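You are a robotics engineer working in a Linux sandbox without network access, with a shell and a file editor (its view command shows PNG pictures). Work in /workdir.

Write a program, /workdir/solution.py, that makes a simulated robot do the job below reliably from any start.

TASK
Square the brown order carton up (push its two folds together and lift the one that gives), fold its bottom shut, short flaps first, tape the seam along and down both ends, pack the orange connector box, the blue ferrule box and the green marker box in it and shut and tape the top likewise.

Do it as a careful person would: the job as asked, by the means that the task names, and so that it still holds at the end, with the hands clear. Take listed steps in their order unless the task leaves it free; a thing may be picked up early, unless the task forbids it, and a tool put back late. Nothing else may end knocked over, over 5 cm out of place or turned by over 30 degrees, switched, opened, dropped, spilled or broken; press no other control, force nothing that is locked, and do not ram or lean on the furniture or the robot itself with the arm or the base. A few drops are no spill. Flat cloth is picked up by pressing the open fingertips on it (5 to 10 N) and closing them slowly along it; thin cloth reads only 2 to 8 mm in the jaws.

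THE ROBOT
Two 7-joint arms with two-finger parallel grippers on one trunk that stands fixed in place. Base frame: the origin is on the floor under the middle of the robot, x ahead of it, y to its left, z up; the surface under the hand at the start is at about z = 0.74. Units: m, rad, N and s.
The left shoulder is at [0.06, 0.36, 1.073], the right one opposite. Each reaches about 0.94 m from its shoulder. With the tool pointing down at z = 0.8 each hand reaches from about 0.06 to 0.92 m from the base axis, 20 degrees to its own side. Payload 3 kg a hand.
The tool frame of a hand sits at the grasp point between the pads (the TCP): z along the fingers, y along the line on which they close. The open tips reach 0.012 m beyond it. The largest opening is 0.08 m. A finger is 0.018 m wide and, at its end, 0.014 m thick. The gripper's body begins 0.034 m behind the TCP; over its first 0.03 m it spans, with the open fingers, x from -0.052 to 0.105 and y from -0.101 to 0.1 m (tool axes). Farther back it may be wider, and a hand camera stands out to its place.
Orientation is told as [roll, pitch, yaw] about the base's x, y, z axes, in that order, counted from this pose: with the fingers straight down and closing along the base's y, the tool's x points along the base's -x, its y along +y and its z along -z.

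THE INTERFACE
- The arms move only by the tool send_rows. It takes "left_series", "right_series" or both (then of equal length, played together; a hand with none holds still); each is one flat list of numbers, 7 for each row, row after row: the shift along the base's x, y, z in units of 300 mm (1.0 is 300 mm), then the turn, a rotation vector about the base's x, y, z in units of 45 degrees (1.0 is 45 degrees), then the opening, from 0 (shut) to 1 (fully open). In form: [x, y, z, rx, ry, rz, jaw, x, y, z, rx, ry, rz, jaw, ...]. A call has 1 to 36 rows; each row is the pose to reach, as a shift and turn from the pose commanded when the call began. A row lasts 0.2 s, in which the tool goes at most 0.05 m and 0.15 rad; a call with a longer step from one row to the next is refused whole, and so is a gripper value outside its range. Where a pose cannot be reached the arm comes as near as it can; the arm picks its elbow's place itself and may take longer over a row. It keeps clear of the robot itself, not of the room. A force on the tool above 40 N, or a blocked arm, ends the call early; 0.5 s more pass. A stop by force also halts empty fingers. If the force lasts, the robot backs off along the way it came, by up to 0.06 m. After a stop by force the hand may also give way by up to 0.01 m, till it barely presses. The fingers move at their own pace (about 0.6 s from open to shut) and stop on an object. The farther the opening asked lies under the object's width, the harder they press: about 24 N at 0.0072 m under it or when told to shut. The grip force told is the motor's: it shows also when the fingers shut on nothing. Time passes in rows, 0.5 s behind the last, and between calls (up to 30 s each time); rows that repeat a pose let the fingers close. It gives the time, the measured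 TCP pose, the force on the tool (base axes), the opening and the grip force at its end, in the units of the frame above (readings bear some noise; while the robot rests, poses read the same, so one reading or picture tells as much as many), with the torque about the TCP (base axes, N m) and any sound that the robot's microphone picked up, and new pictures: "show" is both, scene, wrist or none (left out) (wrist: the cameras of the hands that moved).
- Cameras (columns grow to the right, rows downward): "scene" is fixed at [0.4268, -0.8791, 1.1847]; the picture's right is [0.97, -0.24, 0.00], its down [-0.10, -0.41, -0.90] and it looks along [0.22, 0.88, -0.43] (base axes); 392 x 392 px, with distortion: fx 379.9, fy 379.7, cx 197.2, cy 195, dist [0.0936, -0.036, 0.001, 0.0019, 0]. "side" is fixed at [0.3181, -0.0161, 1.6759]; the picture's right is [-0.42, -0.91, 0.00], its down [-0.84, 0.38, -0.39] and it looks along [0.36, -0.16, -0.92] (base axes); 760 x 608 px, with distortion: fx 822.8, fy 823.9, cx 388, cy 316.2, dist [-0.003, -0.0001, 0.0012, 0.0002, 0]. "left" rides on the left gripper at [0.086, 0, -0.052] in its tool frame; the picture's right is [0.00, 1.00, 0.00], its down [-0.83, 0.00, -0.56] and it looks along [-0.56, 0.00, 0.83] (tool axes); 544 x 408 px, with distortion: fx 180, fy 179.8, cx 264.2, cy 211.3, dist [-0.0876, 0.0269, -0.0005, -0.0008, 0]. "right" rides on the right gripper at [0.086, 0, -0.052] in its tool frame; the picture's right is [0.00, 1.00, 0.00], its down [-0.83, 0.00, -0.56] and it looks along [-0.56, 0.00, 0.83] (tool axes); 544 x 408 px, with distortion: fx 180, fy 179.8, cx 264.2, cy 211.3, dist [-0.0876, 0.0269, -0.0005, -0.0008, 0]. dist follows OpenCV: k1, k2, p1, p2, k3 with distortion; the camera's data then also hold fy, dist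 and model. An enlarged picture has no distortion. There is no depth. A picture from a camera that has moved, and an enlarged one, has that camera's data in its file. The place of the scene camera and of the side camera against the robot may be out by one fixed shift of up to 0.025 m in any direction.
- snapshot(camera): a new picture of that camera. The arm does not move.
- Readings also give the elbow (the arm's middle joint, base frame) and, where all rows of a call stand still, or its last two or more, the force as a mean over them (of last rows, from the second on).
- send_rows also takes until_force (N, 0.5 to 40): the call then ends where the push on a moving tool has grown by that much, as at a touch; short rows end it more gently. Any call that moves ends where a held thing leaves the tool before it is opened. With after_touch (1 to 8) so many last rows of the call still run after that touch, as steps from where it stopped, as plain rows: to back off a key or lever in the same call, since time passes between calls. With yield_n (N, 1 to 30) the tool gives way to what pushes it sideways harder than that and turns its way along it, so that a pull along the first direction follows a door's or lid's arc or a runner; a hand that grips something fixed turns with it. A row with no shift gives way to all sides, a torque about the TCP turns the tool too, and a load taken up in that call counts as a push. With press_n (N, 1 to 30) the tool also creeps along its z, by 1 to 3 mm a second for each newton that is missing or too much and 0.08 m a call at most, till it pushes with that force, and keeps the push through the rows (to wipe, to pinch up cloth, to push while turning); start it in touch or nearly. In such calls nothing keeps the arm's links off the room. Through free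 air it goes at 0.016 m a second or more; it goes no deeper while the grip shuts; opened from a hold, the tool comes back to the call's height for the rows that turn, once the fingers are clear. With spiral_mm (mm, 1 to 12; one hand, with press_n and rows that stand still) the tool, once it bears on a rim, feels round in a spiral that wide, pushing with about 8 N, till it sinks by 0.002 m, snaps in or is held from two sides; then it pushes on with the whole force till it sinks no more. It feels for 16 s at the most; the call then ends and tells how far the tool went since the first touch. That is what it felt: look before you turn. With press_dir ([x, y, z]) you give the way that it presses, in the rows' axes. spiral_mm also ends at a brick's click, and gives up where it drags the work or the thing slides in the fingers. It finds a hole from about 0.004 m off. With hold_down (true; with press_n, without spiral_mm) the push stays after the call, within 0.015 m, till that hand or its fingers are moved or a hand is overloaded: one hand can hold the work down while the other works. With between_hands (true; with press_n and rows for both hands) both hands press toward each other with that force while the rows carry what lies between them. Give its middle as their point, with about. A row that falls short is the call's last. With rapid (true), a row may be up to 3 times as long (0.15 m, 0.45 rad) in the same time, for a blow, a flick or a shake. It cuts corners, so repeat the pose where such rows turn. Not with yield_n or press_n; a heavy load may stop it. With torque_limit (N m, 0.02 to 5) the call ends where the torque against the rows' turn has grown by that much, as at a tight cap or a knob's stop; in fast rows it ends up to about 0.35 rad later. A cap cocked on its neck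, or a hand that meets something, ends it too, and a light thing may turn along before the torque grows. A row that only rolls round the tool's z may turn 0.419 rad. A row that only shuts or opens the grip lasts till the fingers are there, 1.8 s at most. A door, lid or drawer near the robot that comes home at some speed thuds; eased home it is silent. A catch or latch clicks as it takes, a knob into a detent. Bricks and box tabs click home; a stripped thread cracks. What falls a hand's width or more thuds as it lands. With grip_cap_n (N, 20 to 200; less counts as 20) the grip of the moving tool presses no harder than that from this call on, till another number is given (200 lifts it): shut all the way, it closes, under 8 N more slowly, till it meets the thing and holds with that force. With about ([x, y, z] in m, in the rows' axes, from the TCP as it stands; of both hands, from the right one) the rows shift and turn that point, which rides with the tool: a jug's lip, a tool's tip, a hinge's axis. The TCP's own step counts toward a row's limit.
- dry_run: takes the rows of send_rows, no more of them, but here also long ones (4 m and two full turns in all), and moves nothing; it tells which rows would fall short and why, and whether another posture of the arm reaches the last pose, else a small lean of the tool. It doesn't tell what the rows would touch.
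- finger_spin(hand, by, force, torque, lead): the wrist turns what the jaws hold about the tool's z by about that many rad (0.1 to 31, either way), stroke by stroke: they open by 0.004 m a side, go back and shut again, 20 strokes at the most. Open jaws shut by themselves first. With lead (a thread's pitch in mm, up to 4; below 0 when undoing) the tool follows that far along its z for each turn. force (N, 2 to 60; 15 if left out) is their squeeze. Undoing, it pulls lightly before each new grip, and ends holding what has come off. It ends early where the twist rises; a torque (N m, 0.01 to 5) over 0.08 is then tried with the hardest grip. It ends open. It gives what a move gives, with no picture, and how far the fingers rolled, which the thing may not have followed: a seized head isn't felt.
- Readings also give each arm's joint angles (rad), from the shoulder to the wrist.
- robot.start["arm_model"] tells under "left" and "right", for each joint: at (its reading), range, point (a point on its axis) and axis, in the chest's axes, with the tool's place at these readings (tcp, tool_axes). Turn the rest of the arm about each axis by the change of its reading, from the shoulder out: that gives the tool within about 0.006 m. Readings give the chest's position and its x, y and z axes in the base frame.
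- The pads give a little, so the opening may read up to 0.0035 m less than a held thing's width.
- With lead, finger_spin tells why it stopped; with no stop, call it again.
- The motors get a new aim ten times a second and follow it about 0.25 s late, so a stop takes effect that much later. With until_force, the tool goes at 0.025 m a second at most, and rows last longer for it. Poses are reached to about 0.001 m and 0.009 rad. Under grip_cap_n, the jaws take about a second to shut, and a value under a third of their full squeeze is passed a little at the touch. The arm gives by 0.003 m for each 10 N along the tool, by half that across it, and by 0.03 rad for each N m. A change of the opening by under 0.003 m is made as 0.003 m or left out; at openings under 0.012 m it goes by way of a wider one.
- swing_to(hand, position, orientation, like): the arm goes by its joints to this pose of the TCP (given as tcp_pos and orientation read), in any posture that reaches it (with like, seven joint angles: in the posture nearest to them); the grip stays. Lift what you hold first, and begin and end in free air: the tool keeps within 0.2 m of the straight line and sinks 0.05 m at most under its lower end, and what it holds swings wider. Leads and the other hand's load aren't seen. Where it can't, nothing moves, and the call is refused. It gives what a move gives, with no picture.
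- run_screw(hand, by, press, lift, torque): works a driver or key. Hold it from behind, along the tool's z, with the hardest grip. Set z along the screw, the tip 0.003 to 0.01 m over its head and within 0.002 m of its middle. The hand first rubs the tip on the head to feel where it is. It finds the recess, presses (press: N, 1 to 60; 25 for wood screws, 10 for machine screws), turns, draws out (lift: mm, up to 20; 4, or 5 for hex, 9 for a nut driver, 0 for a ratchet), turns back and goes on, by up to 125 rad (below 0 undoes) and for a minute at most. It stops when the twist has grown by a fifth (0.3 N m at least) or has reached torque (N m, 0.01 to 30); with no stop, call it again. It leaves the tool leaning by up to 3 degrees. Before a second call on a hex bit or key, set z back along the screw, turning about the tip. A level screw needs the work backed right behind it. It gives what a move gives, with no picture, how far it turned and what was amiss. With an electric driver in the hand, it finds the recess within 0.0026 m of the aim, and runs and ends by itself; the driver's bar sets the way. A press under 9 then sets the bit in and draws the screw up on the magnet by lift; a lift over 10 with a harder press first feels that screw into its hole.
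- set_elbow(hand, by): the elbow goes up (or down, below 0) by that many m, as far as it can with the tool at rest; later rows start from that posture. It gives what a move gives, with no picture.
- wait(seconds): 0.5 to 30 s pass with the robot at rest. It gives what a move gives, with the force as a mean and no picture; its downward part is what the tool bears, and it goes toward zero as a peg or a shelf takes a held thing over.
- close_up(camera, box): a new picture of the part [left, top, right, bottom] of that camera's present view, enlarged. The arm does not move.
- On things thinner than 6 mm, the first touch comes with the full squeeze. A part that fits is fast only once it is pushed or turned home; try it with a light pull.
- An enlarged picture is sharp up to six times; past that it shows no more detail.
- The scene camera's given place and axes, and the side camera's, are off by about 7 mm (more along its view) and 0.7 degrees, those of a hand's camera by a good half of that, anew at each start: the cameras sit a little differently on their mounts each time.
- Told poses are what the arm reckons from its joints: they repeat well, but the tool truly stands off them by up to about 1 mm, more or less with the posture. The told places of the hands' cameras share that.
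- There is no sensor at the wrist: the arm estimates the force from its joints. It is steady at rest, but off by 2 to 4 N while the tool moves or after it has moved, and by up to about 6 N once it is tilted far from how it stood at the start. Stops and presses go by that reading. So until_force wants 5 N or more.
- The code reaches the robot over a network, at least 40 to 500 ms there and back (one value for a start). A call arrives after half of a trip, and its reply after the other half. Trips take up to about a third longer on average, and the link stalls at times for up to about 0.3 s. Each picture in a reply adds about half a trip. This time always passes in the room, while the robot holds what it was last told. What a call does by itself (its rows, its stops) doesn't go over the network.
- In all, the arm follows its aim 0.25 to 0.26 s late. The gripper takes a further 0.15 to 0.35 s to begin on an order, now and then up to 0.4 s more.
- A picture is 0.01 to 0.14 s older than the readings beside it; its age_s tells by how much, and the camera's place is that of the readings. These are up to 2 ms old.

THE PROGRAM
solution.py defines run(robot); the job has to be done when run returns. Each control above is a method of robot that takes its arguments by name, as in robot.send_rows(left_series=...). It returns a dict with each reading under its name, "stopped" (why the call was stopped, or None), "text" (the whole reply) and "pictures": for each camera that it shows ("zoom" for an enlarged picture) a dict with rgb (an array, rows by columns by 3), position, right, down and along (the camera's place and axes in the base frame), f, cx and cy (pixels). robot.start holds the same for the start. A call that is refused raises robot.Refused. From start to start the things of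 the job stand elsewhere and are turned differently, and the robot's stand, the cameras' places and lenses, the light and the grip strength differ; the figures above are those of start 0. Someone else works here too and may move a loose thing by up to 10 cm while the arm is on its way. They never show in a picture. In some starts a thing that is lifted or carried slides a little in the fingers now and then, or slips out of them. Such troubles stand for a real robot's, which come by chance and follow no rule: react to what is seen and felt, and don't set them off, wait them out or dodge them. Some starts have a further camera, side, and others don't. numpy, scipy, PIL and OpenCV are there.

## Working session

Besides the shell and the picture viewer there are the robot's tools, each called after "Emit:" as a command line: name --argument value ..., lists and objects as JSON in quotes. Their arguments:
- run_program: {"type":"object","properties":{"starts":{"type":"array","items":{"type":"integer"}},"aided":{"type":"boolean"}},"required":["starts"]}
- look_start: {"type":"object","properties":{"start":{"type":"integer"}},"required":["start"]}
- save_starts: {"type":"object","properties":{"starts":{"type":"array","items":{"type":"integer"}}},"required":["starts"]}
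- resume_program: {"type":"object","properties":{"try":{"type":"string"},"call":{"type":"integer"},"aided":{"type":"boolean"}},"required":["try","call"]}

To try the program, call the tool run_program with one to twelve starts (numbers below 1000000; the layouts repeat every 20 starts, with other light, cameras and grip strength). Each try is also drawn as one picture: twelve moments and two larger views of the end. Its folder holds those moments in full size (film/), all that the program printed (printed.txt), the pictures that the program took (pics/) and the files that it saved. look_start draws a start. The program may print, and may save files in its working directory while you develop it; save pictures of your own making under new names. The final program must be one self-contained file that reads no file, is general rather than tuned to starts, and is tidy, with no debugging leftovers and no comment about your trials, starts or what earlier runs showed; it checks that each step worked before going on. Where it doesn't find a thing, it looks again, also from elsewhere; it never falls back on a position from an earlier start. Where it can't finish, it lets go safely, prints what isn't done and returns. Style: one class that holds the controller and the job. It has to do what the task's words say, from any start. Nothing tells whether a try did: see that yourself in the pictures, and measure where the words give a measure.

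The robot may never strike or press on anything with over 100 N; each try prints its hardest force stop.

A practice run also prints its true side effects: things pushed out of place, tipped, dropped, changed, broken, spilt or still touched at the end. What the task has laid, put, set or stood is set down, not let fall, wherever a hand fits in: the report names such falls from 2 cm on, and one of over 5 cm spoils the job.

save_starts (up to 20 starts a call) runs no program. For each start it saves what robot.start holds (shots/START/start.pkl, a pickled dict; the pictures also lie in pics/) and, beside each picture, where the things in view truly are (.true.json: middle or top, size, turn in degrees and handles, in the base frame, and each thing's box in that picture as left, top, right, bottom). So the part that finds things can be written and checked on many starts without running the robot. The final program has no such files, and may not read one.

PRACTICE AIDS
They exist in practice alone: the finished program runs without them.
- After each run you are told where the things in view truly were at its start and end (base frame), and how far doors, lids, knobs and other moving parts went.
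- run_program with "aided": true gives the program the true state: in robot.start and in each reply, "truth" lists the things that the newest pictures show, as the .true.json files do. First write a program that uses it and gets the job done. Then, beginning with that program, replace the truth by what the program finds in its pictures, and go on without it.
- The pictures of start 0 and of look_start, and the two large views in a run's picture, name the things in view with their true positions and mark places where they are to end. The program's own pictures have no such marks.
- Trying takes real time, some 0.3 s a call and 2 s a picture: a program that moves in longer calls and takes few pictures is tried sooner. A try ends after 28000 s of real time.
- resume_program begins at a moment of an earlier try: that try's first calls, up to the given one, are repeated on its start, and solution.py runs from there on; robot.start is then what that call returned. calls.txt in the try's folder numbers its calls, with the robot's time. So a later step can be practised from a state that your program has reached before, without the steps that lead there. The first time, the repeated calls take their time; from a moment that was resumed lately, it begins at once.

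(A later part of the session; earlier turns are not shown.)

```bash
cd /workdir && cat src/job.py
```

```text
    # ---------------------------------------------------------------- the small boxes

    def pick_box(self, name, lean, depth):
        """Takes a box across its width with the left hand, looking again on the way down to it."""
        for attempt in range(6):
            centre, heading = self.boxes[name]
            heading = wrap(heading + 75, 180) - 75
            self.move([to(centre + Z * max(0.13, self.aim['left'][0][2] - TABLE), upright(heading), 1), to(centre + Z * 0.13)])
            self.find_box(name)
            (centre, seen), (_, width, height) = self.boxes[name], self.sizes[name]
            grip, jaw = centre + Z * (height - depth), (width + (0.015 if attempt < 2 else 0.009)) / OPENING
            if np.linalg.norm(self.aim['left'][0] - centre - Z * 0.13) > 0.03:
                continue
            self.move([to(grip + Z * (depth + 0.028), leaning(-along(heading + wrap(seen - heading, 180)), lean, 1), jaw)])
            if self.reach('left', grip) and self.box_between_fingers(name):
                self.move([to(jaw=0)])
                if abs(self.width('left') - width) < 0.008:
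                    return grip
            self.move([to(jaw=jaw), to(grip + Z * 0.1)])
        raise RuntimeError('could not take the ' + name)

    def carry_box(self, name, path):
        """Leads the held box along a path and tells whether it stayed in the hand; if not, finds it."""
        try:
            self.move(path)
            return True
        except InterruptedError:
            below = self.aim['left'][0] * (1, 1, 0) + Z * TABLE
            self.move([to(below + Z * 0.3, jaw=1)])
            self.boxes[name] = below, self.boxes[name][1]
            self.find_box(name)
            return False

    def park_box(self, name):
        def room(place):
            return min(np.linalg.norm(place - centre) for other, (centre, _) in self.boxes.items() if other != name)

        grip = self.pick_box(name, 0, 0.011)
        place = next((place for place in PARKING if room(place) > 0.075), max(PARKING, key=room))
        goal = place + Z * (grip[2] - TABLE + 0.001)
        self.boxes[name] = place, -90
        return self.carry_box(name, [to(grip + Z * 0.05), to(goal + Z * 0.05, upright(-90)), to(goal + Z * 0.008),
                                     to(goal, pace=SLOW), to(jaw=0.88), to(goal + Z * 0.09)])

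    def clear_work_place(self):
        for name in sorted(BOXES, key=lambda name: np.linalg.norm(self.boxes[name][0] - PARKING[1])):
            self.repeat(partial(self.park_box, name), 'could not set the %s aside' % name)

    # ---------------------------------------------------------------- squaring up

    def lay_flat_carton(self):
        """Slides the flat carton before the robot, with the fold that gives to the right."""
        def press(inward, part, height, pace):
            spot = turn(Z, swing * part) @ inward
            return to(self.centre + (FLAT_PLACE - self.centre) * part - spot * reach + Z * (height + 0.012),
                      leaning(spot, 0), 0, pace)

        for _ in range(7):
            self.find_flat_carton()
            swing = wrap(-90 - self.heading)
            if abs(swing) < 4 and np.linalg.norm(self.centre - FLAT_PLACE) < 0.02:
                return
            swing = np.clip(swing, -50, 50)
            inward = along(-90 - swing / 2)
            reach = 1 / np.max(np.abs(turn(Z, -self.heading) @ inward)[:2] / (FLAT_HALF - 0.035))
            self.move_both(press, inward, (0, 0.09, FAST), (0, 0.02, FAST), (0, 0.007, CREEP),
                           (0.5, 0.007, EASY), (1, 0.007, EASY), (1, 0.06, FAST))
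            self.centre, self.heading = FLAT_PLACE, self.heading + swing
        raise RuntimeError('could not slide the flat carton into place')

    def square_up(self):
        """Pushes the folds together, lifts the one that gives and folds it past square to tire the creases."""
        self.lay_flat_carton()
        right = along(self.heading)
        floor = self.centre - right * 0.08    # middle of the wall that stays on the table

        def stop(place, height, lean, pace=FAST):
            return tip_at(floor + right * place + Z * height, leaning(right, lean), pace=pace)

        def fold(place, height, lean, pace=FAST):
            return tip_at(floor + right * place + Z * height, leaning(-right, lean), pace=pace)

        def lift(angle, bite, sag, lean, pace=SLOW):
            sin, cos = np.sin(np.radians(angle)), np.cos(np.radians(angle))
            return fold(0.11 + 0.16 * cos - bite, 0.003 + 0.16 * sin - sag, lean, pace)

        self.move([stop(-0.125, 0.06, 0), stop(-0.122, 0.015, 8), stop(-0.122, 0.0037, 8, CREEP),
                   stop(-0.105, 0.0037, 8, 0.003)],
                  [fold(0.285, 0.06, 0), fold(0.282, 0.015, 8), fold(0.282, 0.008, 8), fold(0.263, 0.008, 8)])
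        self.move([to()] * 5 + [stop(-0.108, 0.009, 20), stop(-0.11, 0.015, 33), to()],
                  [lift(8, 0.007, 0, 8), lift(15, 0.005, 0.001, 8), lift(25, 0.002, 0.002, 8), lift(35, 0, 0.003, 8),
                   lift(45, -0.002, 0.004, 8), lift(60, -0.003, 0.005, 0), lift(75, -0.004, 0.006, -8),
                   lift(88, -0.005, 0.006, -17)])
        self.move([stop(-0.2, 0.05, 30), stop(-0.25, 0.18, 10)])
        self.move(right=[*(lift(angle, -0.005, 0.005, -17, 0.012) for angle in (100, 115, 126)),
                         *(lift(angle, -0.012, 0.001, -17, EASY) for angle in (115, 100, 85)),
                         lift(70, -0.012, 0.001, -10, EASY), lift(60, -0.03, -0.04, 0, BRISK)])
        self.centre = floor + right * 0.01
        found = self.fit_carton(self.overlook(self.centre, 0.33), sleeve_model, (60,), (15,))
        return found is not None and found[0] > 45

    # ---------------------------------------------------------------- handling the carton

    def axes(self, height=0.0):
        """The carton's middle at a height, its long axis (away from the robot) and its short one (to the left)."""
        return self.centre + Z * height, along(self.heading), along(self.heading + 90)

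    @staticmethod
    def clamp(axis, inward, middle, half, roll, lean, pace=FAST):
        """A hand lying nearly level against a wall, rolled about the axis between the hands."""
        return tip_at(middle - inward * half, leaning(inward, lean, 1, turn(axis, roll) @ -Z), 1, pace)

    def level_hands(self, axis, middle):
        """Brings both hands, lying nearly level, to either side above a point."""
        for hand, side in zip(HANDS, (1, -1)):
            self.swing(hand, *self.clamp(axis, side * axis, middle + Z * 0.1, 0.19, 45, 65)[:2], LEVEL_HAND)

    def stand_up(self):
        """Squeezes the lying sleeve square and stands it on its top flaps."""
        right = along(self.heading)
        middle, goal = self.centre + Z * 0.09, FLAT_PLACE + (0.03, 0.06, 0.1315)
        shift, clamp = goal - middle, partial(self.clamp, right)
        self.level_hands(right, middle)
        self.move_both(clamp, right, (middle + Z * 0.01, 0.16, 45, 77),
                       (middle, 0.14, 45, 77, EASY), (middle, 0.11, 45, 77, CREEP))
        self.carry(middle, [to(Z * 0.04, pace=EASY), to(Z * 0.08, turn(right, -30), pace=0.02),
                            to(shift / 2 + Z * 0.06, turn(right, -60), pace=0.02),
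                            to(shift + Z * 0.02, turn(right, -90), pace=0.02), to(shift + Z * 0.004, pace=SLOW)], 15)
        self.move_both(clamp, right, (goal, 0.109, -45, 77, 0.003), (goal, 0.122, -45, 77, CREEP),
                       (goal, 0.17, -45, 77), (goal + Z * 0.12, 0.2, -45, 50))
        self.centre, self.heading = on_table((*goal[:2], self.heading + 180))
        self.height = FLAP + DEPTH + 0.0055
        self.find_carton(0, 0)

    def turn_by_flap(self):
        """Takes the carton by its near long flap, which still stands up, and turns it to the work place."""
        def flap(part, rise, pace):
            heading = self.heading + (WORK_HEADING - self.heading) * part
            centre = self.centre + (WORK_PLACE - self.centre) * part
            return to(centre + along(heading + 90) * HALF_SHORT + Z * (self.height + FLAP - 0.022 + rise),
                      upright(heading - 180), pace=pace)

        self.move([to(*flap(0, 0.06, FAST)[:2], 0.6), flap(0, 0, BRISK), to(jaw=0)], [to(REST['right'])])
        turned = self.width('left') > 0.001
        with suppress(InterruptedError):
            if turned:
                self.move([flap(0, 0.003, FAST), *(flap(part, 0.003, EASY) for part in (0.25, 0.5, 0.75, 1)), flap(1, 0, FAST)])
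        self.move([to(jaw=0.6), to(self.aim['left'][0] + Z * 0.06)])
        if turned:
            position, rotation, _ = self.aim['left']
            self.heading = np.degrees(np.arctan2(rotation[1, 0], rotation[0, 0]))
            self.centre = position * (1, 1, 0) + Z * TABLE - along(self.heading + 90) * HALF_SHORT
        self.find_carton(0, 0)
        return np.linalg.norm(self.centre - WORK_PLACE) < 0.035 and abs(self.heading - WORK_HEADING) < 12

    def shift(self):
        """Cages two opposite corners in the open fingers and slides the carton toward the work place and heading."""
        swing = WORK_HEADING - self.heading
        if np.linalg.norm(self.centre - WORK_PLACE) < 0.02 and abs(swing) < 7:
            return True
        swing /= 1 + abs(swing) // 105
        half = np.array([HALF_LONG, HALF_SHORT, 0]) + BOARD / 2

        def cage(signs, part, gap, rise, pace):
            rotation = turn(Z, self.heading + swing * part)
            corner = self.centre + (WORK_PLACE - self.centre) * part + rotation @ (signs * half)
            inward = -rotation @ signs / np.sqrt(2)
            return to(corner + inward * (0.031 - gap) + Z * (self.height - 0.014 + rise), leaning(inward, 0), 1, pace)

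        corners = [np.array([x, y, 0]) for x in (1, -1) for y in (1, -1)]
        leftmost = max(corners, key=lambda signs: Y @ turn(Z, self.heading + swing / 2) @ (signs * half))
        self.move_both(cage, leftmost, (0, 0.016, 0.1, FAST), (0, 0.016, 0, BRISK), (0, 0.001, 0, CREEP),
                       *((part, 0.001, 0, EASY) for part in np.arange(1, 7) / 6), (1, 0.012, 0, SLOW), (1, 0.016, 0.1, FAST))
        self.centre, self.heading = WORK_PLACE, self.heading + swing
        self.find_carton(*self.flaps[:2])
        return False

    def turn_over(self):
        """Rolls the carton onto its far end and on onto its taped bottom."""
        middle, ahead, left = self.axes(0.125)
        right, clamp = -left, partial(self.clamp, -left)

        def roll(middle, goal):
            shift = goal - middle
            self.carry(middle, [to(Z * 0.03, pace=EASY), to(Z * 0.055, turn(right, -30), pace=0.02),
                                to(shift / 2 + Z * 0.058, turn(right, -60), pace=0.02),
                                to(shift + Z * 0.02, turn(right, -90), pace=0.02),
                                to(shift + Z * 0.004, pace=SLOW)], 12)

        self.level_hands(right, middle)
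        self.move_both(clamp, right, (middle, 0.13, 45, 77),
                       (middle, 0.1, 45, 77, EASY), (middle, 0.081, 45, 77, CREEP))
        on_end = PACK_PLACE + Z * 0.1145
        roll(middle, on_end)
        middle, goal = on_end - ahead * 0.012 + Z * 0.015, PACK_PLACE + Z * 0.071 + ahead * 0.015
        self.move_both(clamp, right, (on_end, 0.08, -45, 77, 0.003), (on_end, 0.1, -45, 77, CREEP))
        self.adopt_pose(HANDS)
        self.move_both(clamp, right, (on_end + Z * 0.02, 0.11, -45, 77), (middle + Z * 0.02, 0.11, 22, 77),
                       (middle + Z * 0.02, 0.11, 90, 77), (middle, 0.1, 90, 77, EASY), (middle, 0.081, 90, 77, CREEP))
        roll(middle, goal)
        self.move_both(clamp, right, (goal, 0.08, 0, 77, 0.003), (goal, 0.1, 0, 77, CREEP), (goal, 0.13, 0, 77),
                       (goal + Z * 0.18, 0.19, -30, 50))
        self.centre, self.height = PACK_PLACE, DEPTH + 0.008
        self.find_carton(0, 0)

    # ---------------------------------------------------------------- the flaps

    def long_flap(self, inward, angle, radius, pace=SLOW):
        """A waypoint with both fingertips on the outside of a long flap."""
        hinge, rotation = self.centre + Z * (self.height - 0.0045) - inward * HALF_SHORT, leaning(inward, 40)
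        return to(on_flap(hinge, inward, angle, radius, 0.0135) - rotation[:, 2] * 0.003, rotation, 1, pace)

    def press_long_flaps(self, *approach):
        """Creases both long flaps down; they spring back half way."""
        self.move_both(self.long_flap, -self.axes()[2], *approach, (75, 0.055), (90, 0.055), (90, 0.055),
                       (60, 0.056, 0.02), (30, 0.06, 0.02), (0, 0.13, FAST))
        self.find_carton(90, 43)
        if min(self.flaps[::2]) < 50 or min(self.flaps[1::2]) < 20:
            raise RuntimeError('the flaps do not stay folded')

    def fold_bottom(self):
        """Folds the short flaps in, so far that they stay down, and then the long flaps over them."""
        def short_flap(inward, angle, radius, lean=12, pace=SLOW):
            fingers = leaning(inward, lean)[:, 2]
            tip = on_flap(self.centre + Z * (self.height - 0.0085) - inward * HALF_LONG, inward, angle, radius, 0.01)
            return to(tip + leaning(inward, lean)[:, 0] * 0.047 - fingers * 0.004,
                      frame(fingers, np.cross(inward, Z)), 1, pace)

        self.move_both(short_flap, -self.axes()[1], (-30, 0.11, 12, FAST), (-15, 0.06, 12, BRISK), (0, 0.06),
                       (30, 0.058), (60, 0.05), (90, 0.045), (110, 0.042), (130, 0.04, 6), (150, 0.037, 3),
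                       (160, 0.035, 0), (168, 0.035, 0), (140, 0.035, 3, EASY), (100, 0.04, 8, EASY),
                       (70, 0.04, 12, EASY), (30, 0.05, 12, BRISK), (0, 0.12, 12, FAST))
        self.press_long_flaps((-15, 0.17, FAST), (-40, 0.12, FAST), (-20, 0.06, BRISK), (0, 0.06), (20, 0.06), (40, 0.058), (60, 0.056))

    def spread_top(self):
        """Bends the top flaps outward, so that a hand gets down to the carton's floor."""
        def inside(half, inward, angle, radius, gap=0.0125, pace=SLOW):
            hinge = self.centre + Z * (self.height - 0.006) - inward * half
            return to(on_flap(hinge, inward, angle, radius, -gap), leaning(inward, 22), 1, pace)

        way = [(0, 0.13, 0.028, FAST), (0, 0.073, 0.028, BRISK), (0, 0.073), (-25, 0.072), (-45, 0.063), (-70, 0.058),
               (-92, 0.058), (-60, 0.06, 0.0125, 0.02), (-30, 0.08, 0.0125, BRISK), (0, 0.15, 0.0125, FAST)]
        _, ahead, left = self.axes()
        self.move_both(partial(inside, HALF_SHORT), -left, *way)
        self.move_both(partial(inside, HALF_LONG), -ahead, *way)
        self.find_carton(-44, -44)
        return max(self.flaps) < -25

    def fold_top(self):
        """Folds the short flaps in and holds them there while the first long flap comes over them."""
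        def short_flap(inward, angle, radius, pace=SLOW):
            hinge = self.centre + Z * (self.height - 0.008) - inward * HALF_LONG
< truncated lines 254-255 >
...adius, 0.0135) - rotation[:, 2] * 0.003, rotation, 1, pace)

        self.move_both(short_flap, -self.axes()[1], (-35, 0.15, FAST), (-52, 0.11, FAST), (-55, 0.075, EASY), (-40, 0.066),
                       (-20, 0.062), (0, 0.06), (30, 0.058), (60, 0.052), (90, 0.047), (118, 0.045),
                       (90, 0.047, EASY), (50, 0.055, EASY), (10, 0.08, BRISK), (-10, 0.15, FAST))
        self.find_carton(56, -44)
        if min(self.flaps[::2]) < 30:
            raise RuntimeError('the short flaps do not stay folded')
        top, _, left = self.axes(self.height)
        hold = top + left * 0.04
        reach = [(-50, 0.15, FAST), (-75, 0.11, FAST)]
        rise = [(-72, 0.062, EASY), (-45, 0.06), (-20, 0.06), (0, 0.06), (20, 0.06), (40, 0.058), (60, 0.056), (72, 0.055)]
        self.move([to(hold + Z * 0.14, frame(-Z, left), 1), to(hold + Z * 0.07), to(hold + Z * 0.006, pace=SLOW)],
                  [self.long_flap(left, *setting) for setting in reach])
        self.move(right=[self.long_flap(left, *setting) for setting in rise])
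        self.move([to(hold + left * 0.015 + Z * 0.1, pace=BRISK), *(self.long_flap(-left, *setting) for setting in reach + rise)])
        self.press_long_flaps()

    # ---------------------------------------------------------------- packing

    def pack_box(self, name, lean, place, height):
        """Sets a box on the carton's floor; the hand leans to clear the end walls."""
        floor, ahead, left = self.axes()
        offset = self.boxes[name][0] - floor
        if abs(offset @ ahead) < HALF_LONG and abs(offset @ left) < HALF_SHORT:
            print('the %s slipped out of the fingers into the carton' % name)
            return True
        grip = self.pick_box(name, 17, 0.002)
        goal = floor + ahead * place + left * 0.005 + Z * (height + self.sizes[name][2] - BOXES[name][2])
        hold = turn(left, -lean) @ leaning(left, 17, 1)
        return self.carry_box(name, [
            to(grip + Z * 0.05), to(grip * (1, 1, 0) + Z * (TABLE + 0.21)), to(goal + Z * 0.16, hold), to(goal + Z * 0.03),
            to(goal + Z * 0.01, pace=SLOW), to(goal, pace=CREEP), *[to(jaw=self.sizes[name][1] / OPENING + 0.11)] * 5,
            to(goal - hold[:, 2] * 0.02, pace=EASY), to(goal + Z * 0.2)])

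    def pack(self):
        self.repeat(self.spread_top, 'the top flaps do not stay spread')
        self.move(right=[to(REST['right'], upright())])
        for name, *setting in PACKING:
            self.repeat(partial(self.pack_box, name, *setting), 'could not pack the ' + name)
        missing = set(BOXES) - self.boxes_inside(self.find_carton(-44, -44))
        if missing:
            raise RuntimeError('not in the carton: ' + ', '.join(missing))

    # ---------------------------------------------------------------- the tape gun

    def gun_grip(self):
        """Where the fingers take the gun as it lies, and the same point in the gun's frame."""
        (centre, heading), grip = self.gun, GUN_GRIP if self.gun_side > 0 else WRONG_FACE_GRIP
        return centre + turn(Z, heading) @ grip + Z * GUN_HALF_WIDTH, grip

    def over_gun(self, hand):
        """Looks at the gun from above its handle; tells whether it still lies as it did."""
        (centre, heading), side = self.gun, self.gun_side
        self.move(**{hand: [to(self.gun_grip()[0] + Z * 0.17, upright(heading), 1)]})
        self.find_gun(hand)
        return np.linalg.norm(self.gun[0] - centre) < 0.03 and abs(wrap(self.gun[1] - heading)) < 30 and self.gun_side == side

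    def take_gun(self, hand):
        """Takes the gun by its handle; tells whether the hand has it."""
        if not self.over_gun(hand):
            return False
        place, grip = self.gun_grip()
        self.move(**{hand: [to(place + Z * 0.055, upright(self.gun[1]), 0.6)]})
        if self.reach(hand, place) and self.grip_handle(hand, grip):
            self.gun_home = self.gun_home or self.gun
            return True
        self.move(**{hand: [*[to(jaw=0.6)] * 3, to(place + Z * 0.1)]})
        return False

    def grip_handle(self, hand, grip):
        self.move(**{hand: [to(jaw=0)]})
        self.gun_in_hand = grip, GUN_HOLD
        return abs(self.width(hand) - HANDLE_WIDTH) < 0.004

    def gun_at(self, roller, rotation, pace=FAST):
        """A waypoint that brings the gun's roller to a point, with the gun's axes as given."""
        grip, hold = self.gun_in_hand
        return to(roller + rotation @ (grip - ROLLER), rotation @ hold, pace=pace)

    def on_seam(self, place, height, pitch, pace=FAST, aside=0.0):
        """The roller by the seam: `place` counts toward the robot, and at pitch 90 the nose is down."""
        top, ahead, left = self.axes(self.height)
        nose = turn(left, -pitch) @ -ahead
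        return self.gun_at(top - ahead * place - left * aside + Z * height, frame(-left, nose), pace)

    def lay_gun_down(self, hand, centre, heading, *way):
        rotation = turn(Z, heading)
        roller = centre + rotation @ ROLLER + Z * GUN_HALF_WIDTH
        self.move(**{hand: [*way, self.gun_at(roller + Z * 0.03, rotation, BRISK)]})
        self.reach(hand, self.gun_at(roller + Z * 0.002, rotation)[0], 15)
        self.move(**{hand: [*[to(jaw=0.6)] * 3, self.gun_at(roller + Z * 0.12, rotation)]})
        self.gun = centre, heading

    def put_gun_back(self):
        self.lay_gun_down('right', *self.gun_home, to(GUN_WAY, upright(self.gun_home[1])))

    def pass_gun(self):
        """The left hand, which holds the gun from its wrong face, hands it to the right one nose down."""
        grip = HAND_OVER + Z * 0.033
        self.move([to(GUN_WAY, upright(45)), to(HAND_OVER, frame(-Y, Z))])
        self.move(right=[to(grip - Y * 0.2, frame(Y, Z), 0.8), to(grip - Y * 0.06), to(grip, pace=EASY)])
        if not self.grip_handle('right', GUN_GRIP - X * 0.052):
            raise RuntimeError('could not pass the tape gun on')
        self.move([*[to(jaw=0.8)] * 5, to(HAND_OVER + Y * 0.1, pace=BRISK), to(REST['left'], upright())])
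        self.gun_side = 1

    def gun_is_home(self):
        """Tells whether the gun lies as it was found; if not, brings it nearer to that.

        The left hand helps where the gun lies on its wrong face, too near for the right arm or turned away from it.
        """
        place, heading = self.gun_grip()[0], wrap(self.gun[1])
        handy = self.gun_side > 0 and heading > -55 and np.linalg.norm(place - RIGHT_SHOULDER) > 0.31
        hand = 'right' if handy or heading > 40 or place[1] < -0.4 else 'left'
        if hand == 'left':
            self.move([to(HAND_OVER)], [to(MAKE_WAY, upright())])
            self.untwist(*HANDS)
        elif not self.over_gun(hand):
            return False
        (centre, heading), home = self.gun, self.gun_home
        if self.gun_side > 0 and np.linalg.norm(centre - home[0]) < 0.025 and abs(wrap(heading - home[1])) < 15:
            return True
        if self.take_gun(hand):
            with self.minding_gun():
                self.move(**{hand: [to(self.aim[hand][0] + Z * 0.03, pace=BRISK)]})
                if (hand, self.gun_side) == ('left', -1):
                    self.pass_gun()
                    self.put_gun_back()
                else:
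                    self.lay_gun_down(hand, *(home if (hand, self.gun_side) == ('right', 1) else (GUN_SPOT, 0)))
        if hand == 'left':
            self.move([to(self.aim[hand][0] * (1, 1, 0) + Z * REST[hand][2]), to(REST[hand], upright())])
            self.untwist(*HANDS)
        return False

    @contextmanager
    def minding_gun(self):
        """If the gun slips out of a hand, takes both hands clear and looks where it fell."""
        try:
            yield
        except InterruptedError as slip:
            below = self.aim['left' if 'left hand' in str(slip) else 'right'][0] * (1, 1, 0) + Z * TABLE
            self.move(*([to(self.aim[hand][0] + (0, side * 0.06, 0.1), jaw=1), to(REST[hand], upright())]
                        for hand, side in zip(HANDS, (1, -1))))
            self.untwist(*HANDS)
            self.gun = below, self.gun[1]
            self.find_gun('right')

    # ---------------------------------------------------------------- taping

    def hold_flaps(self):
        """The left hand presses both long flaps down at the far end, a finger on each."""
        top, ahead, _ = self.axes(self.height)
        self.swing('left', top + ahead * 0.098 + Z * 0.17, leaning(-ahead, 45), ELBOW_OUT)
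        self.move([to(top + ahead * 0.098 + Z * height, None, jaw, pace) for height, jaw, pace in (
            (0.058, 1, FAST), (0.032, 0.85, SLOW), (0.017, 0.7, SLOW), (0.008, 0.6, CREEP))])

    def roller_on_seam(self):
        """Where the roller is, as place and height in the terms of on_seam."""
        top, ahead, _ = self.axes(self.height)
        (position, rotation, _), (grip, hold) = self.aim['right'], self.gun_in_hand
        roller = position + rotation @ hold.T @ (ROLLER - grip)
        return (top - roller) @ ahead, (roller - top)[2]

    def bring_gun(self, allowed):
        """Carries the gun gently to the carton's side; lays it back if it tips farther than allowed in the fingers."""
        self.repeat(partial(self.take_gun, 'right'), 'could not take the tape gun')
        lifted, at_first = self.aim['right'][0] + Z * 0.04, self.handle_in_fingers()
        for way in ([to(lifted, pace=SLOW), to(GUN_WAY, pace=0.02)], [self.on_seam(0.05, 0.045, 115, EASY, 0.15)]):
            self.move(right=way)
            rise, tip = self.handle_in_fingers() - at_first
            self.gun_in_hand = GUN_GRIP - turn(Y, -tip) @ Z * rise, turn(Y, -tip) @ GUN_HOLD
            if tip > allowed:
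                self.put_gun_back()
                self.move(right=[to(REST['right'], upright())])
                self.untwist('right')
                return False
        return True

    def tape_along(self):
        """Rolls tape on from beyond the seam's middle to its near end."""
        seam = self.on_seam
        self.move(right=[seam(0.02, 0.04, 112), seam(-0.025, 0.033, 112, BRISK), seam(-0.025, 0.026, 112, SLOW)])
        self.move(right=[to()] * 14 + [seam(0.005, 0.026, 97, SLOW), seam(EDGE - 0.009, 0.026, 97, SLOW)],
                  press_n=11, press_dir=[0, 0, -1])
        self.gun_in_hand[0][0] -= self.roller_on_seam()[1] - ROLLER_RADIUS

    def tape_down(self):
        """Leads the tape round the edge and down the near wall while the left hand backs the far one, and cuts it."""
        top, ahead, _ = self.axes(self.height)
        seam = self.on_seam

        def back(gap, height, pace):
            return tip_at(top + ahead * (EDGE + gap) + Z * height, leaning(-ahead, 45), pace=pace)

        def corner(angle, radius):
            sin, cos = np.sin(np.radians(angle)), np.cos(np.radians(angle))
            return seam(EDGE + radius * sin, radius * cos, 97 + 69 * angle / 90, CREEP)

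        self.move([to(), back(-0.02, 0.025, EASY), back(0.014, 0.012, EASY), back(0.012, -0.024, EASY),
                   back(0.001, -0.024, CREEP)],
                  [corner(0, 0.013), corner(30, 0.014), corner(60, 0.015), corner(90, 0.016)])
        self.adopt_pose(['right'])
        self.move(right=[seam(EDGE + 0.015, -0.006, 166, CREEP)])
        self.move(right=[to()] * 15 + [seam(EDGE + 0.015, -LEG, 166, 0.004), to()],
                  press_n=13, press_dir=[float(number) for number in ahead])
        wall = self.roller_on_seam()[0] + 0.003
        for last in (129, 121, 113):
            self.move(right=[*(seam(wall, -LEG, last + more) for more in (16, 8, 0)), to()])
            if 'snap' in self.heard:
                break
        self.move([back(0.015, -0.024, EASY), back(0.015, 0.1, FAST)],
                  [seam(0.15, -LEG, 130, EASY), seam(0.15, 0.01, 105), seam(0.08, 0.02, 120, aside=0.17)])
        self.adopt_pose(HANDS)

    def tape_near_half(self):
        """Lays one strip and puts the gun back; tells whether the strip shows on the seam and the wall."""
        self.repeat(self.shift, 'could not slide the carton into place', 6)
        self.move(right=[to(REST['right'])])
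        self.hold_flaps()
        with self.minding_gun():
            if any(map(self.bring_gun, (6, 8, 10, 20))):
                self.tape_along()
                self.tape_down()
                self.put_gun_back()
        self.repeat(self.gun_is_home, 'could not put the tape gun back', 10)
        self.move(right=[to(REST['right'], upright())])
        return self.near_half_taped(self.find_carton(90, 90, back=0.08)[1:])

    def tape(self):
        """One strip toward each end, with a half turn of the carton between them; they overlap in the middle."""
        for half_turn in (0, 180):
            self.heading += half_turn
            self.repeat(self.tape_near_half, 'the tape does not stick', 6)

    # ---------------------------------------------------------------- the whole job

    @staticmethod
    def repeat(step, complaint, tries=4):
        """Repeats a step till it tells that it has worked."""
        if not any(step() for _ in range(tries)):
            raise RuntimeError(complaint)

    def erect(self):
        self.survey()
        self.clear_work_place()
        self.repeat(self.square_up, 'the carton does not open')
        self.stand_up()
        self.repeat(self.turn_by_flap, 'could not turn the carton to the work place')

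    def let_go(self):
        """Sets down what the hands hold and takes them clear."""
        def retreat(position, rotation, _):
            clear = position - rotation[:, 2] * 0.04
            return [*[to(jaw=1)] * 4, to(clear, pace=EASY), to(clear + Z * max(0.0, 1.1 - clear[2]), pace=BRISK)]

        for hand in HANDS:
            with suppress(*self.failures):
                self.adopt_pose([hand])
                if self.width(hand) > 0.015 and self.reading[hand + '_grasp_force'] > 10:
                    if hand == 'right':
                        self.move(right=[to(self.aim[hand][0] + Z * 0.05, pace=EASY)])
                        self.put_gun_back()
                    else:
                        self.reach(hand, self.aim[hand][0] * (1, 1, 0) + Z * (TABLE + 0.02))
        with suppress(*self.failures):
            self.move(*(retreat(*self.aim[hand]) for hand in HANDS))

    def run(self):
        steps = [('square the carton up', self.erect), ('fold the bottom', self.fold_bottom), ('tape the bottom', self.tape),
                 ('turn the carton over', self.turn_over), ('pack the boxes', self.pack),
                 ('fold the top', self.fold_top), ('tape the top', self.tape)]
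        for index, (_, step) in enumerate(steps):
            try:
                step()
            except self.failures as trouble:
                self.let_go()
                print('Stopped: %s. Not done: %s.' % (trouble, ', '.join(name for name, _ in steps[index:])))
                return
        print('The carton is packed and taped.')


def run(robot):
    CartonPacker(robot).run()
```

```bash
cd /workdir && sed -n 248,258p src/job.py && cat src/truth.py && cat mk.sh && cat dev/mock.py && cat dev/t21.py
```

```text
        return max(self.flaps) < -25

    def fold_top(self):
        """Folds the short flaps in and holds them there while the first long flap comes over them."""
        def short_flap(inward, angle, radius, pace=SLOW):
            hinge = self.centre + Z * (self.height - 0.008) - inward * HALF_LONG
            rotation = leaning(inward, 25, -np.sign(inward[0]))
            return to(on_flap(hinge, inward, angle, radius, 0.0135) - rotation[:, 2] * 0.003, rotation, 1, pace)

        self.move_both(short_flap, -self.axes()[1], (-35, 0.15, FAST), (-52, 0.11, FAST), (-55, 0.075, EASY), (-40, 0.066),
                       (-20, 0.062), (0, 0.06), (30, 0.058), (60, 0.052), (90, 0.047), (118, 0.045),


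import os, sys, pickle, time
np.set_printoptions(precision=4, suppress=True, linewidth=170)
MOCK = '/mock/' in os.getcwd()
def print(*a):
    import builtins
    with open('log.txt', 'a') as f: builtins.print(*a, file=f)
def where():
    f = sys._getframe(2); out = []
    while f and len(out) < 2:
        n = f.f_code.co_name
        if n not in ('move', 'move_both', 'carry', 'send', 'run', '<listcomp>', '<genexpr>', 'repeat', 'reach', 'look'): out.append(n)
        f = f.f_back
    return '<'.join(out)
class Dev(CartonPacker):
    """Logging only."""
    def __init__(s, robot):
        s.truth = {}; s.k = 0; s.t0 = time.time(); os.makedirs('views', exist_ok=True)
        super().__init__(robot); s.note(robot.start)
    def note(s, r):
        for t in r.get('truth') or []: s.truth[t['name'].replace('brown order ', '')] = dict(t, n=s.robot.i)
        return r
    def send(s, series, **kw):
        aim = dict(s.aim); s.robot.label = where()
        try: super().send(series, **kw)
        finally:
            r = s.note(s.reading); o = '#%d t%.0f %s' % (s.robot.i, r['t'], where())
            for h in series:
                e = (s.pose(h)[0] - aim[h][0]) * 1000
                o += ' |%s p%s' % (h[0], np.round(s.pose(h)[0], 3))
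                if np.abs(e).max() > 1.2 and 'between_hands' not in kw: o += ' e%s' % np.round(e, 1)
                if np.abs(r[h + '_contact_force']).max() > 4.5: o += ' F%s' % np.round(r[h + '_contact_force'], 0)
                if r[h + '_grasp_force'] > 5: o += ' w%.1f g%.0f M%s' % (r[h + '_grip_width'] * 1000, r[h + '_grasp_force'], np.round(r[h + '_moment'], 1))
            print(o, *[l[:150] for l in r['text'].split('\n') if l.startswith('heard') or 'out of reach' in l], (r['stopped'] or '')[:110])
    def look(s, *hands, cut=.22):
        if MOCK: return [s.robot.snapshot(camera=h) for h in hands]
        pics = [s.note(s.robot.snapshot(camera=h))['pictures'][h] for h in hands]; s.k += 1; kind = where().replace('overlook<', '').split('<')[0]
        state = {k: getattr(s, k) for k in ('centre', 'heading', 'height', 'flaps', 'gun', 'boxes', 'sizes', 'mounts', 'gun_side')}
        pickle.dump((kind, pics, dict(state, hands=hands), s.truth, s.reading), open('views/%03d_%s.pkl' % (s.k, kind), 'wb'))
        return [make_view(p, s.mounts[h], cut) for p, h in zip(pics, hands)]
    def off(s, name, pose, period=360):
        t = s.truth.get(name)
        if not t: return '%s %.0f' % (np.round(pose[0][:2], 3), pose[1])
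        return 'err %s %.1f z%.3f tilt%.0f age%d' % (np.round((pose[0][:2] - t['centre'][:2]) * 1000, 1), wrap(pose[1] - t['yaw'], period), t['centre'][2], t['tilt'], s.robot.i - t['n'])
    def true_flat(s):
        t = s.truth['carton back wall']; p = np.array([*t['centre'][:2], TABLE]); a = t['axis']; yaw = np.degrees(np.arctan2(a[0], -a[1]))
        return p - along(yaw) * .08, yaw
    def flat_off(s):
        if 'carton back wall' not in s.truth: return '%s %.0f' % (np.round(s.centre[:2], 3), s.heading)
        c, h = s.true_flat(); return 'err %s %.1f' % (np.round((s.centre - c)[:2] * 1000, 1), wrap(s.heading - h))
    def survey(s):
        t = time.process_time(); super().survey()
        print('    V%d survey cpu%.1f flat' % (s.k, time.process_time() - t), s.flat_off(), 'gun', s.off('blue tape gun', s.gun), *(s.off(n, s.boxes[n], 180) for n in BOXES), *(np.round(m * 1000) for m in s.mounts.values()))
    def find_box(s, name):
        super().find_box(name); print('    V%d' % s.k, name, s.off(name, s.boxes[name], 180), s.sizes[name] if s.sizes[name] != BOXES[name] else '')
    def box_between_fingers(s, name):
        r = super().box_between_fingers(name); print('    V%d between' % s.k, r, s.off(name, s.boxes[name], 180)); return r
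    def find_gun(s, hand):
        super().find_gun(hand); print('    V%d gun side' % s.k, s.gun_side, np.round(s.gun[0][:2], 3), round(s.gun[1]), s.off('blue tape gun', s.gun))
    def handle_in_fingers(s):
        r = super().handle_in_fingers(); print('    V%d handle %.1f mm %.1f deg' % (s.k, r[0] * 1000, r[1])); return r
    def find_flat_carton(s):
        super().find_flat_carton(); print('    V%d flat' % s.k, np.round(s.centre[:2], 3), '%.1f' % s.heading, s.flat_off())
    def carton_off(s, g):
        o = '%s %.1f d%s %.1f' % (np.round(s.centre[:2], 3), s.heading, np.round((s.centre - g[0])[:2] * 1000), wrap(s.heading - g[1]))
        W = ['carton %s wall' % k for k in ('left', 'right')]
        if all(k in s.truth for k in W):
            l, r = (np.array(s.truth[k]['centre']) for k in W); h = np.degrees(np.arctan2(*(r - l)[1::-1]))
            o += ' err%s %.1f age%d' % (np.round((s.centre - (l + r) / 2)[:2] * 1000, 1), wrap(s.heading - h, 180), s.robot.i - min(s.truth[k]['n'] for k in W))
        return o
    def fit_carton(s, views, model, guess, spreads):
        g = s.centre, s.heading; t = time.process_time(); r = super().fit_carton(views, model, guess, spreads)
        print('    V%d carton' % s.k, s.carton_off(g), None if r is None else np.round(r), 'cpu%.1f' % (time.process_time() - t)); return r
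    def find_carton(s, *a, **kw):
        r = super().find_carton(*a, **kw)
        print('       flaps', np.round(s.flaps), ' '.join('%s=%.0f' % (''.join(w[0] if w != 'back' else 'k' for w in n.split()[1:]), t['now']) for n, t in sorted(s.truth.items()) if 'now' in t)); return r
    def near_half_taped(s, views):
        r = super().near_half_taped(views); print('    V%d taped' % s.k, r)
        if not MOCK: s.robot.snapshot(camera='scene')
        return r
    def boxes_inside(s, views):
        r = super().boxes_inside(views); print('    V%d inside' % s.k, r); return r
class Blind(Dev):
    """For the kinematic mock: believes its guesses."""
    def survey(s):
        global locate, locate_flat, adjust, fit, sample
        s.truth.setdefault('blue tape gun', dict(centre=[.55, -.52, .77], yaw=15, tilt=0, n=0))
        s.truth.setdefault('carton back wall', dict(centre=[.574, .005, .74], axis=[-.17, -.99, 0], n=0))
        c, h = s.true_flat(); poses = [(*c[:2], h), *((*s.truth[n]['centre'][:2], s.truth[n]['yaw']) for n in ('blue tape gun', *BOXES))]
        W = int(os.environ.get('WORST', 0)); it = iter([(p, 0) for p in poses] * 2 * W + [(p, 1) for p in poses])
        locate = locate_flat = lambda *a: next(it); adjust = lambda scene, start, *a: (start, 1)
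        super().survey()
        def locate(views, parts, around, reach):
            gun = parts[0][0] == 'blue'; s.miss = getattr(s, 'miss', 0) + 1
            if W and s.miss % 30 in range(1, 9): return (0, 0, 0), 0
            if gun: return (*s.gun[0][:2], s.gun[1]), 0.9 - 0.1 * ((parts[0][1][0, 1] > 0) != (getattr(s, 'flip', 0) > 0))
            return (*around[:2], s.boxes[parts[0][0]][1]), 1
        def locate_flat(views, around, reach): return (*s.centre[:2], s.heading), float(reach > .2 or not W)
        def fit(views, model, start, *a): return np.array(start, float), 1
    def find_carton(s, short, long, back=0.0):
        s.flaps = np.array((short, long) * 2)
        for rise in (0.17, 0.22)[:1 + int(os.environ.get('WORST', 0))]: v = s.overlook(s.centre - X * back, s.height + rise + 0.06 * (long < 90))
        return v
    def handle_in_fingers(s): s.look('right'); s.nh = getattr(s, 'nh', 0) + 1; return np.array([0, float(os.environ.get('TIP', 0)) * (s.nh % 4 == 2)])
    def near_half_taped(s, views): return True
    def boxes_inside(s, views): return set(BOXES)
    def tape_down(s):
        super().tape_down()
        if os.environ.get('DROP'):
            x, y, h, f = eval(os.environ['DROP']); s.fell = np.array([x, y, TABLE]), h; s.flip = f; s.robot.rb.r['right_grip_width'] = 0; raise InterruptedError('right hand')
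    def find_gun(s, hand):
        if getattr(s, 'fell', None): s.gun, s.fell = s.fell, None
        super().find_gun(hand)
    def pass_gun(s):
        super().pass_gun(); s.flip = 0
def run(robot):
    (Blind if MOCK else Dev)(robot).run()
#!/bin/bash
# usage: [R="'012_start18',13"] mk.sh files...
cd /workdir; (cat "$@"; echo "RESUME=(${R})"; cat dev/replay.py) > solution.py; python3 -m py_compile solution.py
"""Kinematics-only stand-in: catches crashes, joint limits and near misses before a real try."""
import warnings; warnings.simplefilter("ignore")
import sys,os,json,glob,runpy,shutil,copy
sys.path.insert(0,'/workdir/dev')
from kin import *
TABLE=.74
LEAF={17:(.723,-.205,-90),9:(.777,-.247,-83),3:(.786,-.177,-101),16:(.8,-.28,-90),13:(.823,-.071,-95),10:(.857,-.126,-85)}
def leafd(P,L):
    Q=(P-A(L[0],L[1],TABLE))@rz(L[2]+90); x=np.abs(Q[:,0]); h=Q[:,2]
    t=np.clip(((x-.096)*-.096+h*.265)/(.096**2+.265**2),0,1); d=np.hypot(x-(.096-.096*t),h-.265*t)
    ins=(x<.096-.362*h); d=np.where(ins,-d,d); b=np.abs(Q[:,1])-.21
    return np.where((d>0)&(b>0),np.hypot(d,b),np.maximum(d,b))
def spheres(h,q,gun):
    p,R,P,AX=ARM[h].fk(q); T=lambda *a:p+R@A(*a); g=lambda *a:p+R@R0@(A(*a)-A(-.037,-.017,0))
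    S=[(P[3]+(P[4]-P[3])*t,.065,'fore') for t in(0,.3,.6)]+[(P[4],.06,'wr'),(P[4]+AX[5]*.07,.055,'wr+'),(P[4]-AX[5]*.07,.055,'wr-'),(T(0,0,-.26),.05,'l7'),(T(0,0,-.2),.05,'l7'),(T(0,0,-.14),.046,'fl')]
    S+=[(T(0,y,z),.024,'body') for y in(-.08,-.03,.03,.08) for z in(-.058,-.09)]+[(T(.1,0,-.062),.014,'cam'),(T(0,.047,0),.009,'tip'),(T(0,-.047,0),.009,'tip')]
    if gun: S+=[(g(.033,.01,0),.053,'roll'),(g(-.14,-.017,0),.02,'tail'),(g(-.1,-.017,0),.02,'tail'),(g(.14,-.05,0),.025,'nose'),(g(.14,0,0),.025,'nose')]
    return np.array([s[0] for s in S]),np.array([s[1] for s in S]),[s[2] for s in S]
ALL={}
class Refused(Exception): pass
class Mock:
    Refused=Refused
    def __init__(s,n):
        s.start=pickle.load(open('/workdir/shots/%d/start.pkl'%(n%20),'rb')); s.lay=n%20
        th={}
        for f in glob.glob('/workdir/shots/%d/pics/*.true.json'%(n%20)):
            for t in json.load(open(f))['things']: th[t['name']]=t
        s.start['truth']=list(th.values()); s.load(s.start); s.pics=s.start['pictures']; s.n=0
    def load(s,r):
        s.r={k:copy.copy(v) for k,v in r.items() if k not in('pictures','truth')}
        s.q={h:np.array(r[h+'_joint angles']) for h in ARM}
        s.pose={h:(np.array(r[h+'_tcp_pos']),Rot.from_euler('xyz',r[h+'_orientation']).as_matrix()@R0) for h in ARM}
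    def out(s,dt=0,pics={}):
        s.r['t']+=dt; s.r['text']='heard: rip snap'; s.r['stopped']=None; s.n+=1
        for h in ARM:
            p,R=s.pose[h]; s.r[h+'_tcp_pos']=list(p); s.r[h+'_orientation']=list(Rot.from_matrix(R@R0.T).as_euler('xyz')); s.r[h+'_joint angles']=list(s.q[h])
        return dict(s.r,pictures=pics)
    def label(s):
        f=sys._getframe(2); out=[]
        while f and len(out)<2:
            n=f.f_code.co_name
            if n not in('move','move_both','carry','send','run','call','<module>','repeat','<genexpr>','reach'): out.append(n)
            f=f.f_back
        return '<'.join(out)
    def send_rows(s,**kw):
        ser={h:np.array(kw[h+'_series']).reshape(-1,7) for h in ARM if h+'_series' in kw}; n=len(next(iter(ser.values())))
        assert n<=36,'too many rows'; base=dict(s.pose); W={}; lab=s.label()
        def bad(k,v,lim,*info):
            if v<lim and v<W.get(k,(9,))[0]: W[k]=(v,)+info
        for i in range(n):
            for h,rows in ser.items():
                r=rows[i]; dR=Rot.from_rotvec(r[3:6]*np.pi/4).as_matrix(); p=base[h][0]+r[:3]*.3; R=dR@base[h][1]
                if 'about' in kw: M=base['right'][0]+kw['about']; p=M+r[:3]*.3+dR@(base[h][0]-M)
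                assert np.linalg.norm(p-s.pose[h][0])<.0501 and np.linalg.norm(rv(R@s.pose[h][1].T))<.1501 and 0<=r[6]<=1,'row too long'
                s.q[h],e=ARM[h].ik(p,R,s.q[h],ns=.1); s.pose[h]=(p,R); s.r[h+"_grip_width"]=r[6]*.08 if r[6] else(.049 if h=='left' and 'gun' not in lab else .022)
                bad(h+' margin',ARM[h].margin(s.q[h]) if e<1e-3 else -e,.12,i,s.q[h].round(1),p.round(2))
            S={h:spheres(h,s.q[h],h=='right' and s.r['right_grip_width']==.022 and 'flat' not in lab) for h in ARM}
            for h in ser:
                P,r,nm=S[h]
                for k,L in LEAF.items():
                    if k==s.lay or not any(w in lab for w in('survey','flat','box','gun','clear')) and 'tape_' not in lab or ('tape_' in lab and P[-1,1]>-.1):
                        d=leafd(P,L)-r; bad(h+' leaf',d.min(),.025,i,k,nm[d.argmin()])
                d=np.where([k in('tip','roll','nose','tail') for k in nm],9,P[:,2]-r-TABLE); bad(h+' table',d.min(),.008,i,nm[d.argmin()])
                if any(w in lab for w in('pass_gun','gun_is_home','lay_gun','over_gun','take_gun','minding','seek')) and not('tape_near' in lab and h=='left'):
                    Q=np.abs((P-A(.5,.12,TABLE))@rz(12))-A(.116,.086,float(os.environ.get('CH',.245))); d=np.linalg.norm(Q.clip(0),axis=1)+np.minimum(Q.max(1),0)-r; bad(h+' carton',d.min(),.06,i,nm[d.argmin()],P[d.argmin()].round(2),s.q[h].round(1))
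                d=np.hypot(P[:,0]+.05,P[:,1])-.025-r; bad(h+' mast',d.min(),.03,i,nm[d.argmin()])
                bad(h+' elbow',ARM[h].fk(s.q[h])[2][3][2]-1,.17,i,s.q[h].round(1))
            D=np.linalg.norm(S['left'][0][:,None]-S['right'][0][None],axis=2)-S['left'][1][:,None]-S['right'][1][None]; a,b=np.unravel_index(D.argmin(),D.shape)
            bad('spheres',D.min(),.03,i,S['left'][2][a],S['right'][2][b])
            g=gap(s.q['left'],s.q['right']); bad('arms',g[0],.03,i,*g[1:])
        for k,w in W.items():
            key=(lab.split('<')[0],k)
            if w[0]<ALL.get(key,(9,))[0]: ALL[key]=(w[0],'L%d #%d row %s'%(s.lay,s.n+1,' '.join(map(str,w[1:]))))
        if os.environ.get('V') and os.environ['V'] in lab: sys.stdout.write('#%d %s %s\n'%(s.n+1,lab,' '.join(h[0]+str(s.q[h].round(1)) for h in ser)))
        return s.out(n*.2+.8)
    def swing_to(s,hand,position,orientation,like=None):
        R=Rot.from_euler('xyz',orientation).as_matrix()@R0; p=np.array(position)
        q,e=ARM[hand].ik(p,R,np.array(like) if like else s.q[hand],it=100,ns=0)
        for _ in range(15 if like else 0): q,e=ARM[hand].ik(p,R,q+.4*(np.array(like)-q))
        s.swings=getattr(s,'swings',0)+1; q0=s.q[hand]; s.q[hand]=q; s.pose[hand]=(p,R)
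        if os.environ.get('V') and os.environ['V'] in s.label(): sys.stdout.write('#%d swing %s %s %s\n'%(s.n+1,hand,q0.round(1),q.round(1)))
        if e>1e-3: sys.stdout.write('MOCK swing fails\n')
        return s.out(3)
    def set_elbow(s,**kw): return s.out(2)
    def wait(s,seconds): return s.out(seconds)
    def pic(s,c):
        p=dict(s.pics.get(c,s.pics['scene']))
        if c in ARM:
            t,R=s.pose[c]; p.update(position=t+R@CAM,right=R[:,1],down=R@A(-.83,0,-.56),along=R@CAMDIR)
        return p
    def snapshot(s,camera): return s.out(.3,{camera:s.pic(camera)})
    def close_up(s,camera,box): return s.out(.3,{'zoom':s.pic(camera)})
for n in map(int,sys.argv[1:]):
    d='/tmp/mock/0_start%d'%n; shutil.rmtree(d,ignore_errors=True); os.makedirs(d); os.chdir(d)
    m=Mock(n); runpy.run_path('/workdir/solution.py')['run'](m); t=open('log.txt').read() if os.path.exists('log.txt') else ''
    sys.stdout.write('mock %d: calls %d, t %.0f swings %d %s\n'%(n,m.n,m.r['t'],getattr(m,'swings',0),t[t.index('Traceback'):] if 'Traceback' in t else '')); shutil.rmtree('rep'); shutil.rmtree('views',ignore_errors=True)
for k,v in ALL.items(): sys.stdout.write(' '.join(('%s %s %.3f %s'%(*k,*v)).split())+'\n')
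import sys,glob,pickle,warnings; warnings.simplefilter('ignore')
import numpy as np
exec(open('/workdir/src/head.py').read()+open('/workdir/src/see.py').read())
from multiprocessing import Pool
def one(f):
    kind,pics,st,truth,rd=pickle.load(open(f,'rb'))
    if not ('seek' in kind) or st['gun'] is None: return None
    h=st['hands'][0]
    if h=='left' and np.array(pics[0]['position'])[1]>-.05: return None
    v=[make_view(p,st['mounts'][h],.22) for p in pics]
    r=[locate(v,gun_model(s),st['gun'][0],.2)[1] for s in (1,-1)]
    return f.split('/')[-3][:12]+' '+f.split('/')[-1][:3],np.round(r,2),truth.get('blue tape gun',{}).get('tilt'),round(pics[0]['position'][2],2)
fs=sorted(f for g in sys.argv[1:] for f in glob.glob('/workdir/runs/%s/views/*seek*.pkl'%g))
R=[r for r in Pool(8).map(one,fs) if r]
R.sort(key=lambda r:max(r[1]))
print(len(R))
print("edge max",sorted(max(r[1]) for r in R if r[2]==90)[-22:]); [print(*r) for r in [r for r in R if r[2]!=90][:14]]
print(np.percentile([max(r[1]) for r in R],[25,50,75]))
```

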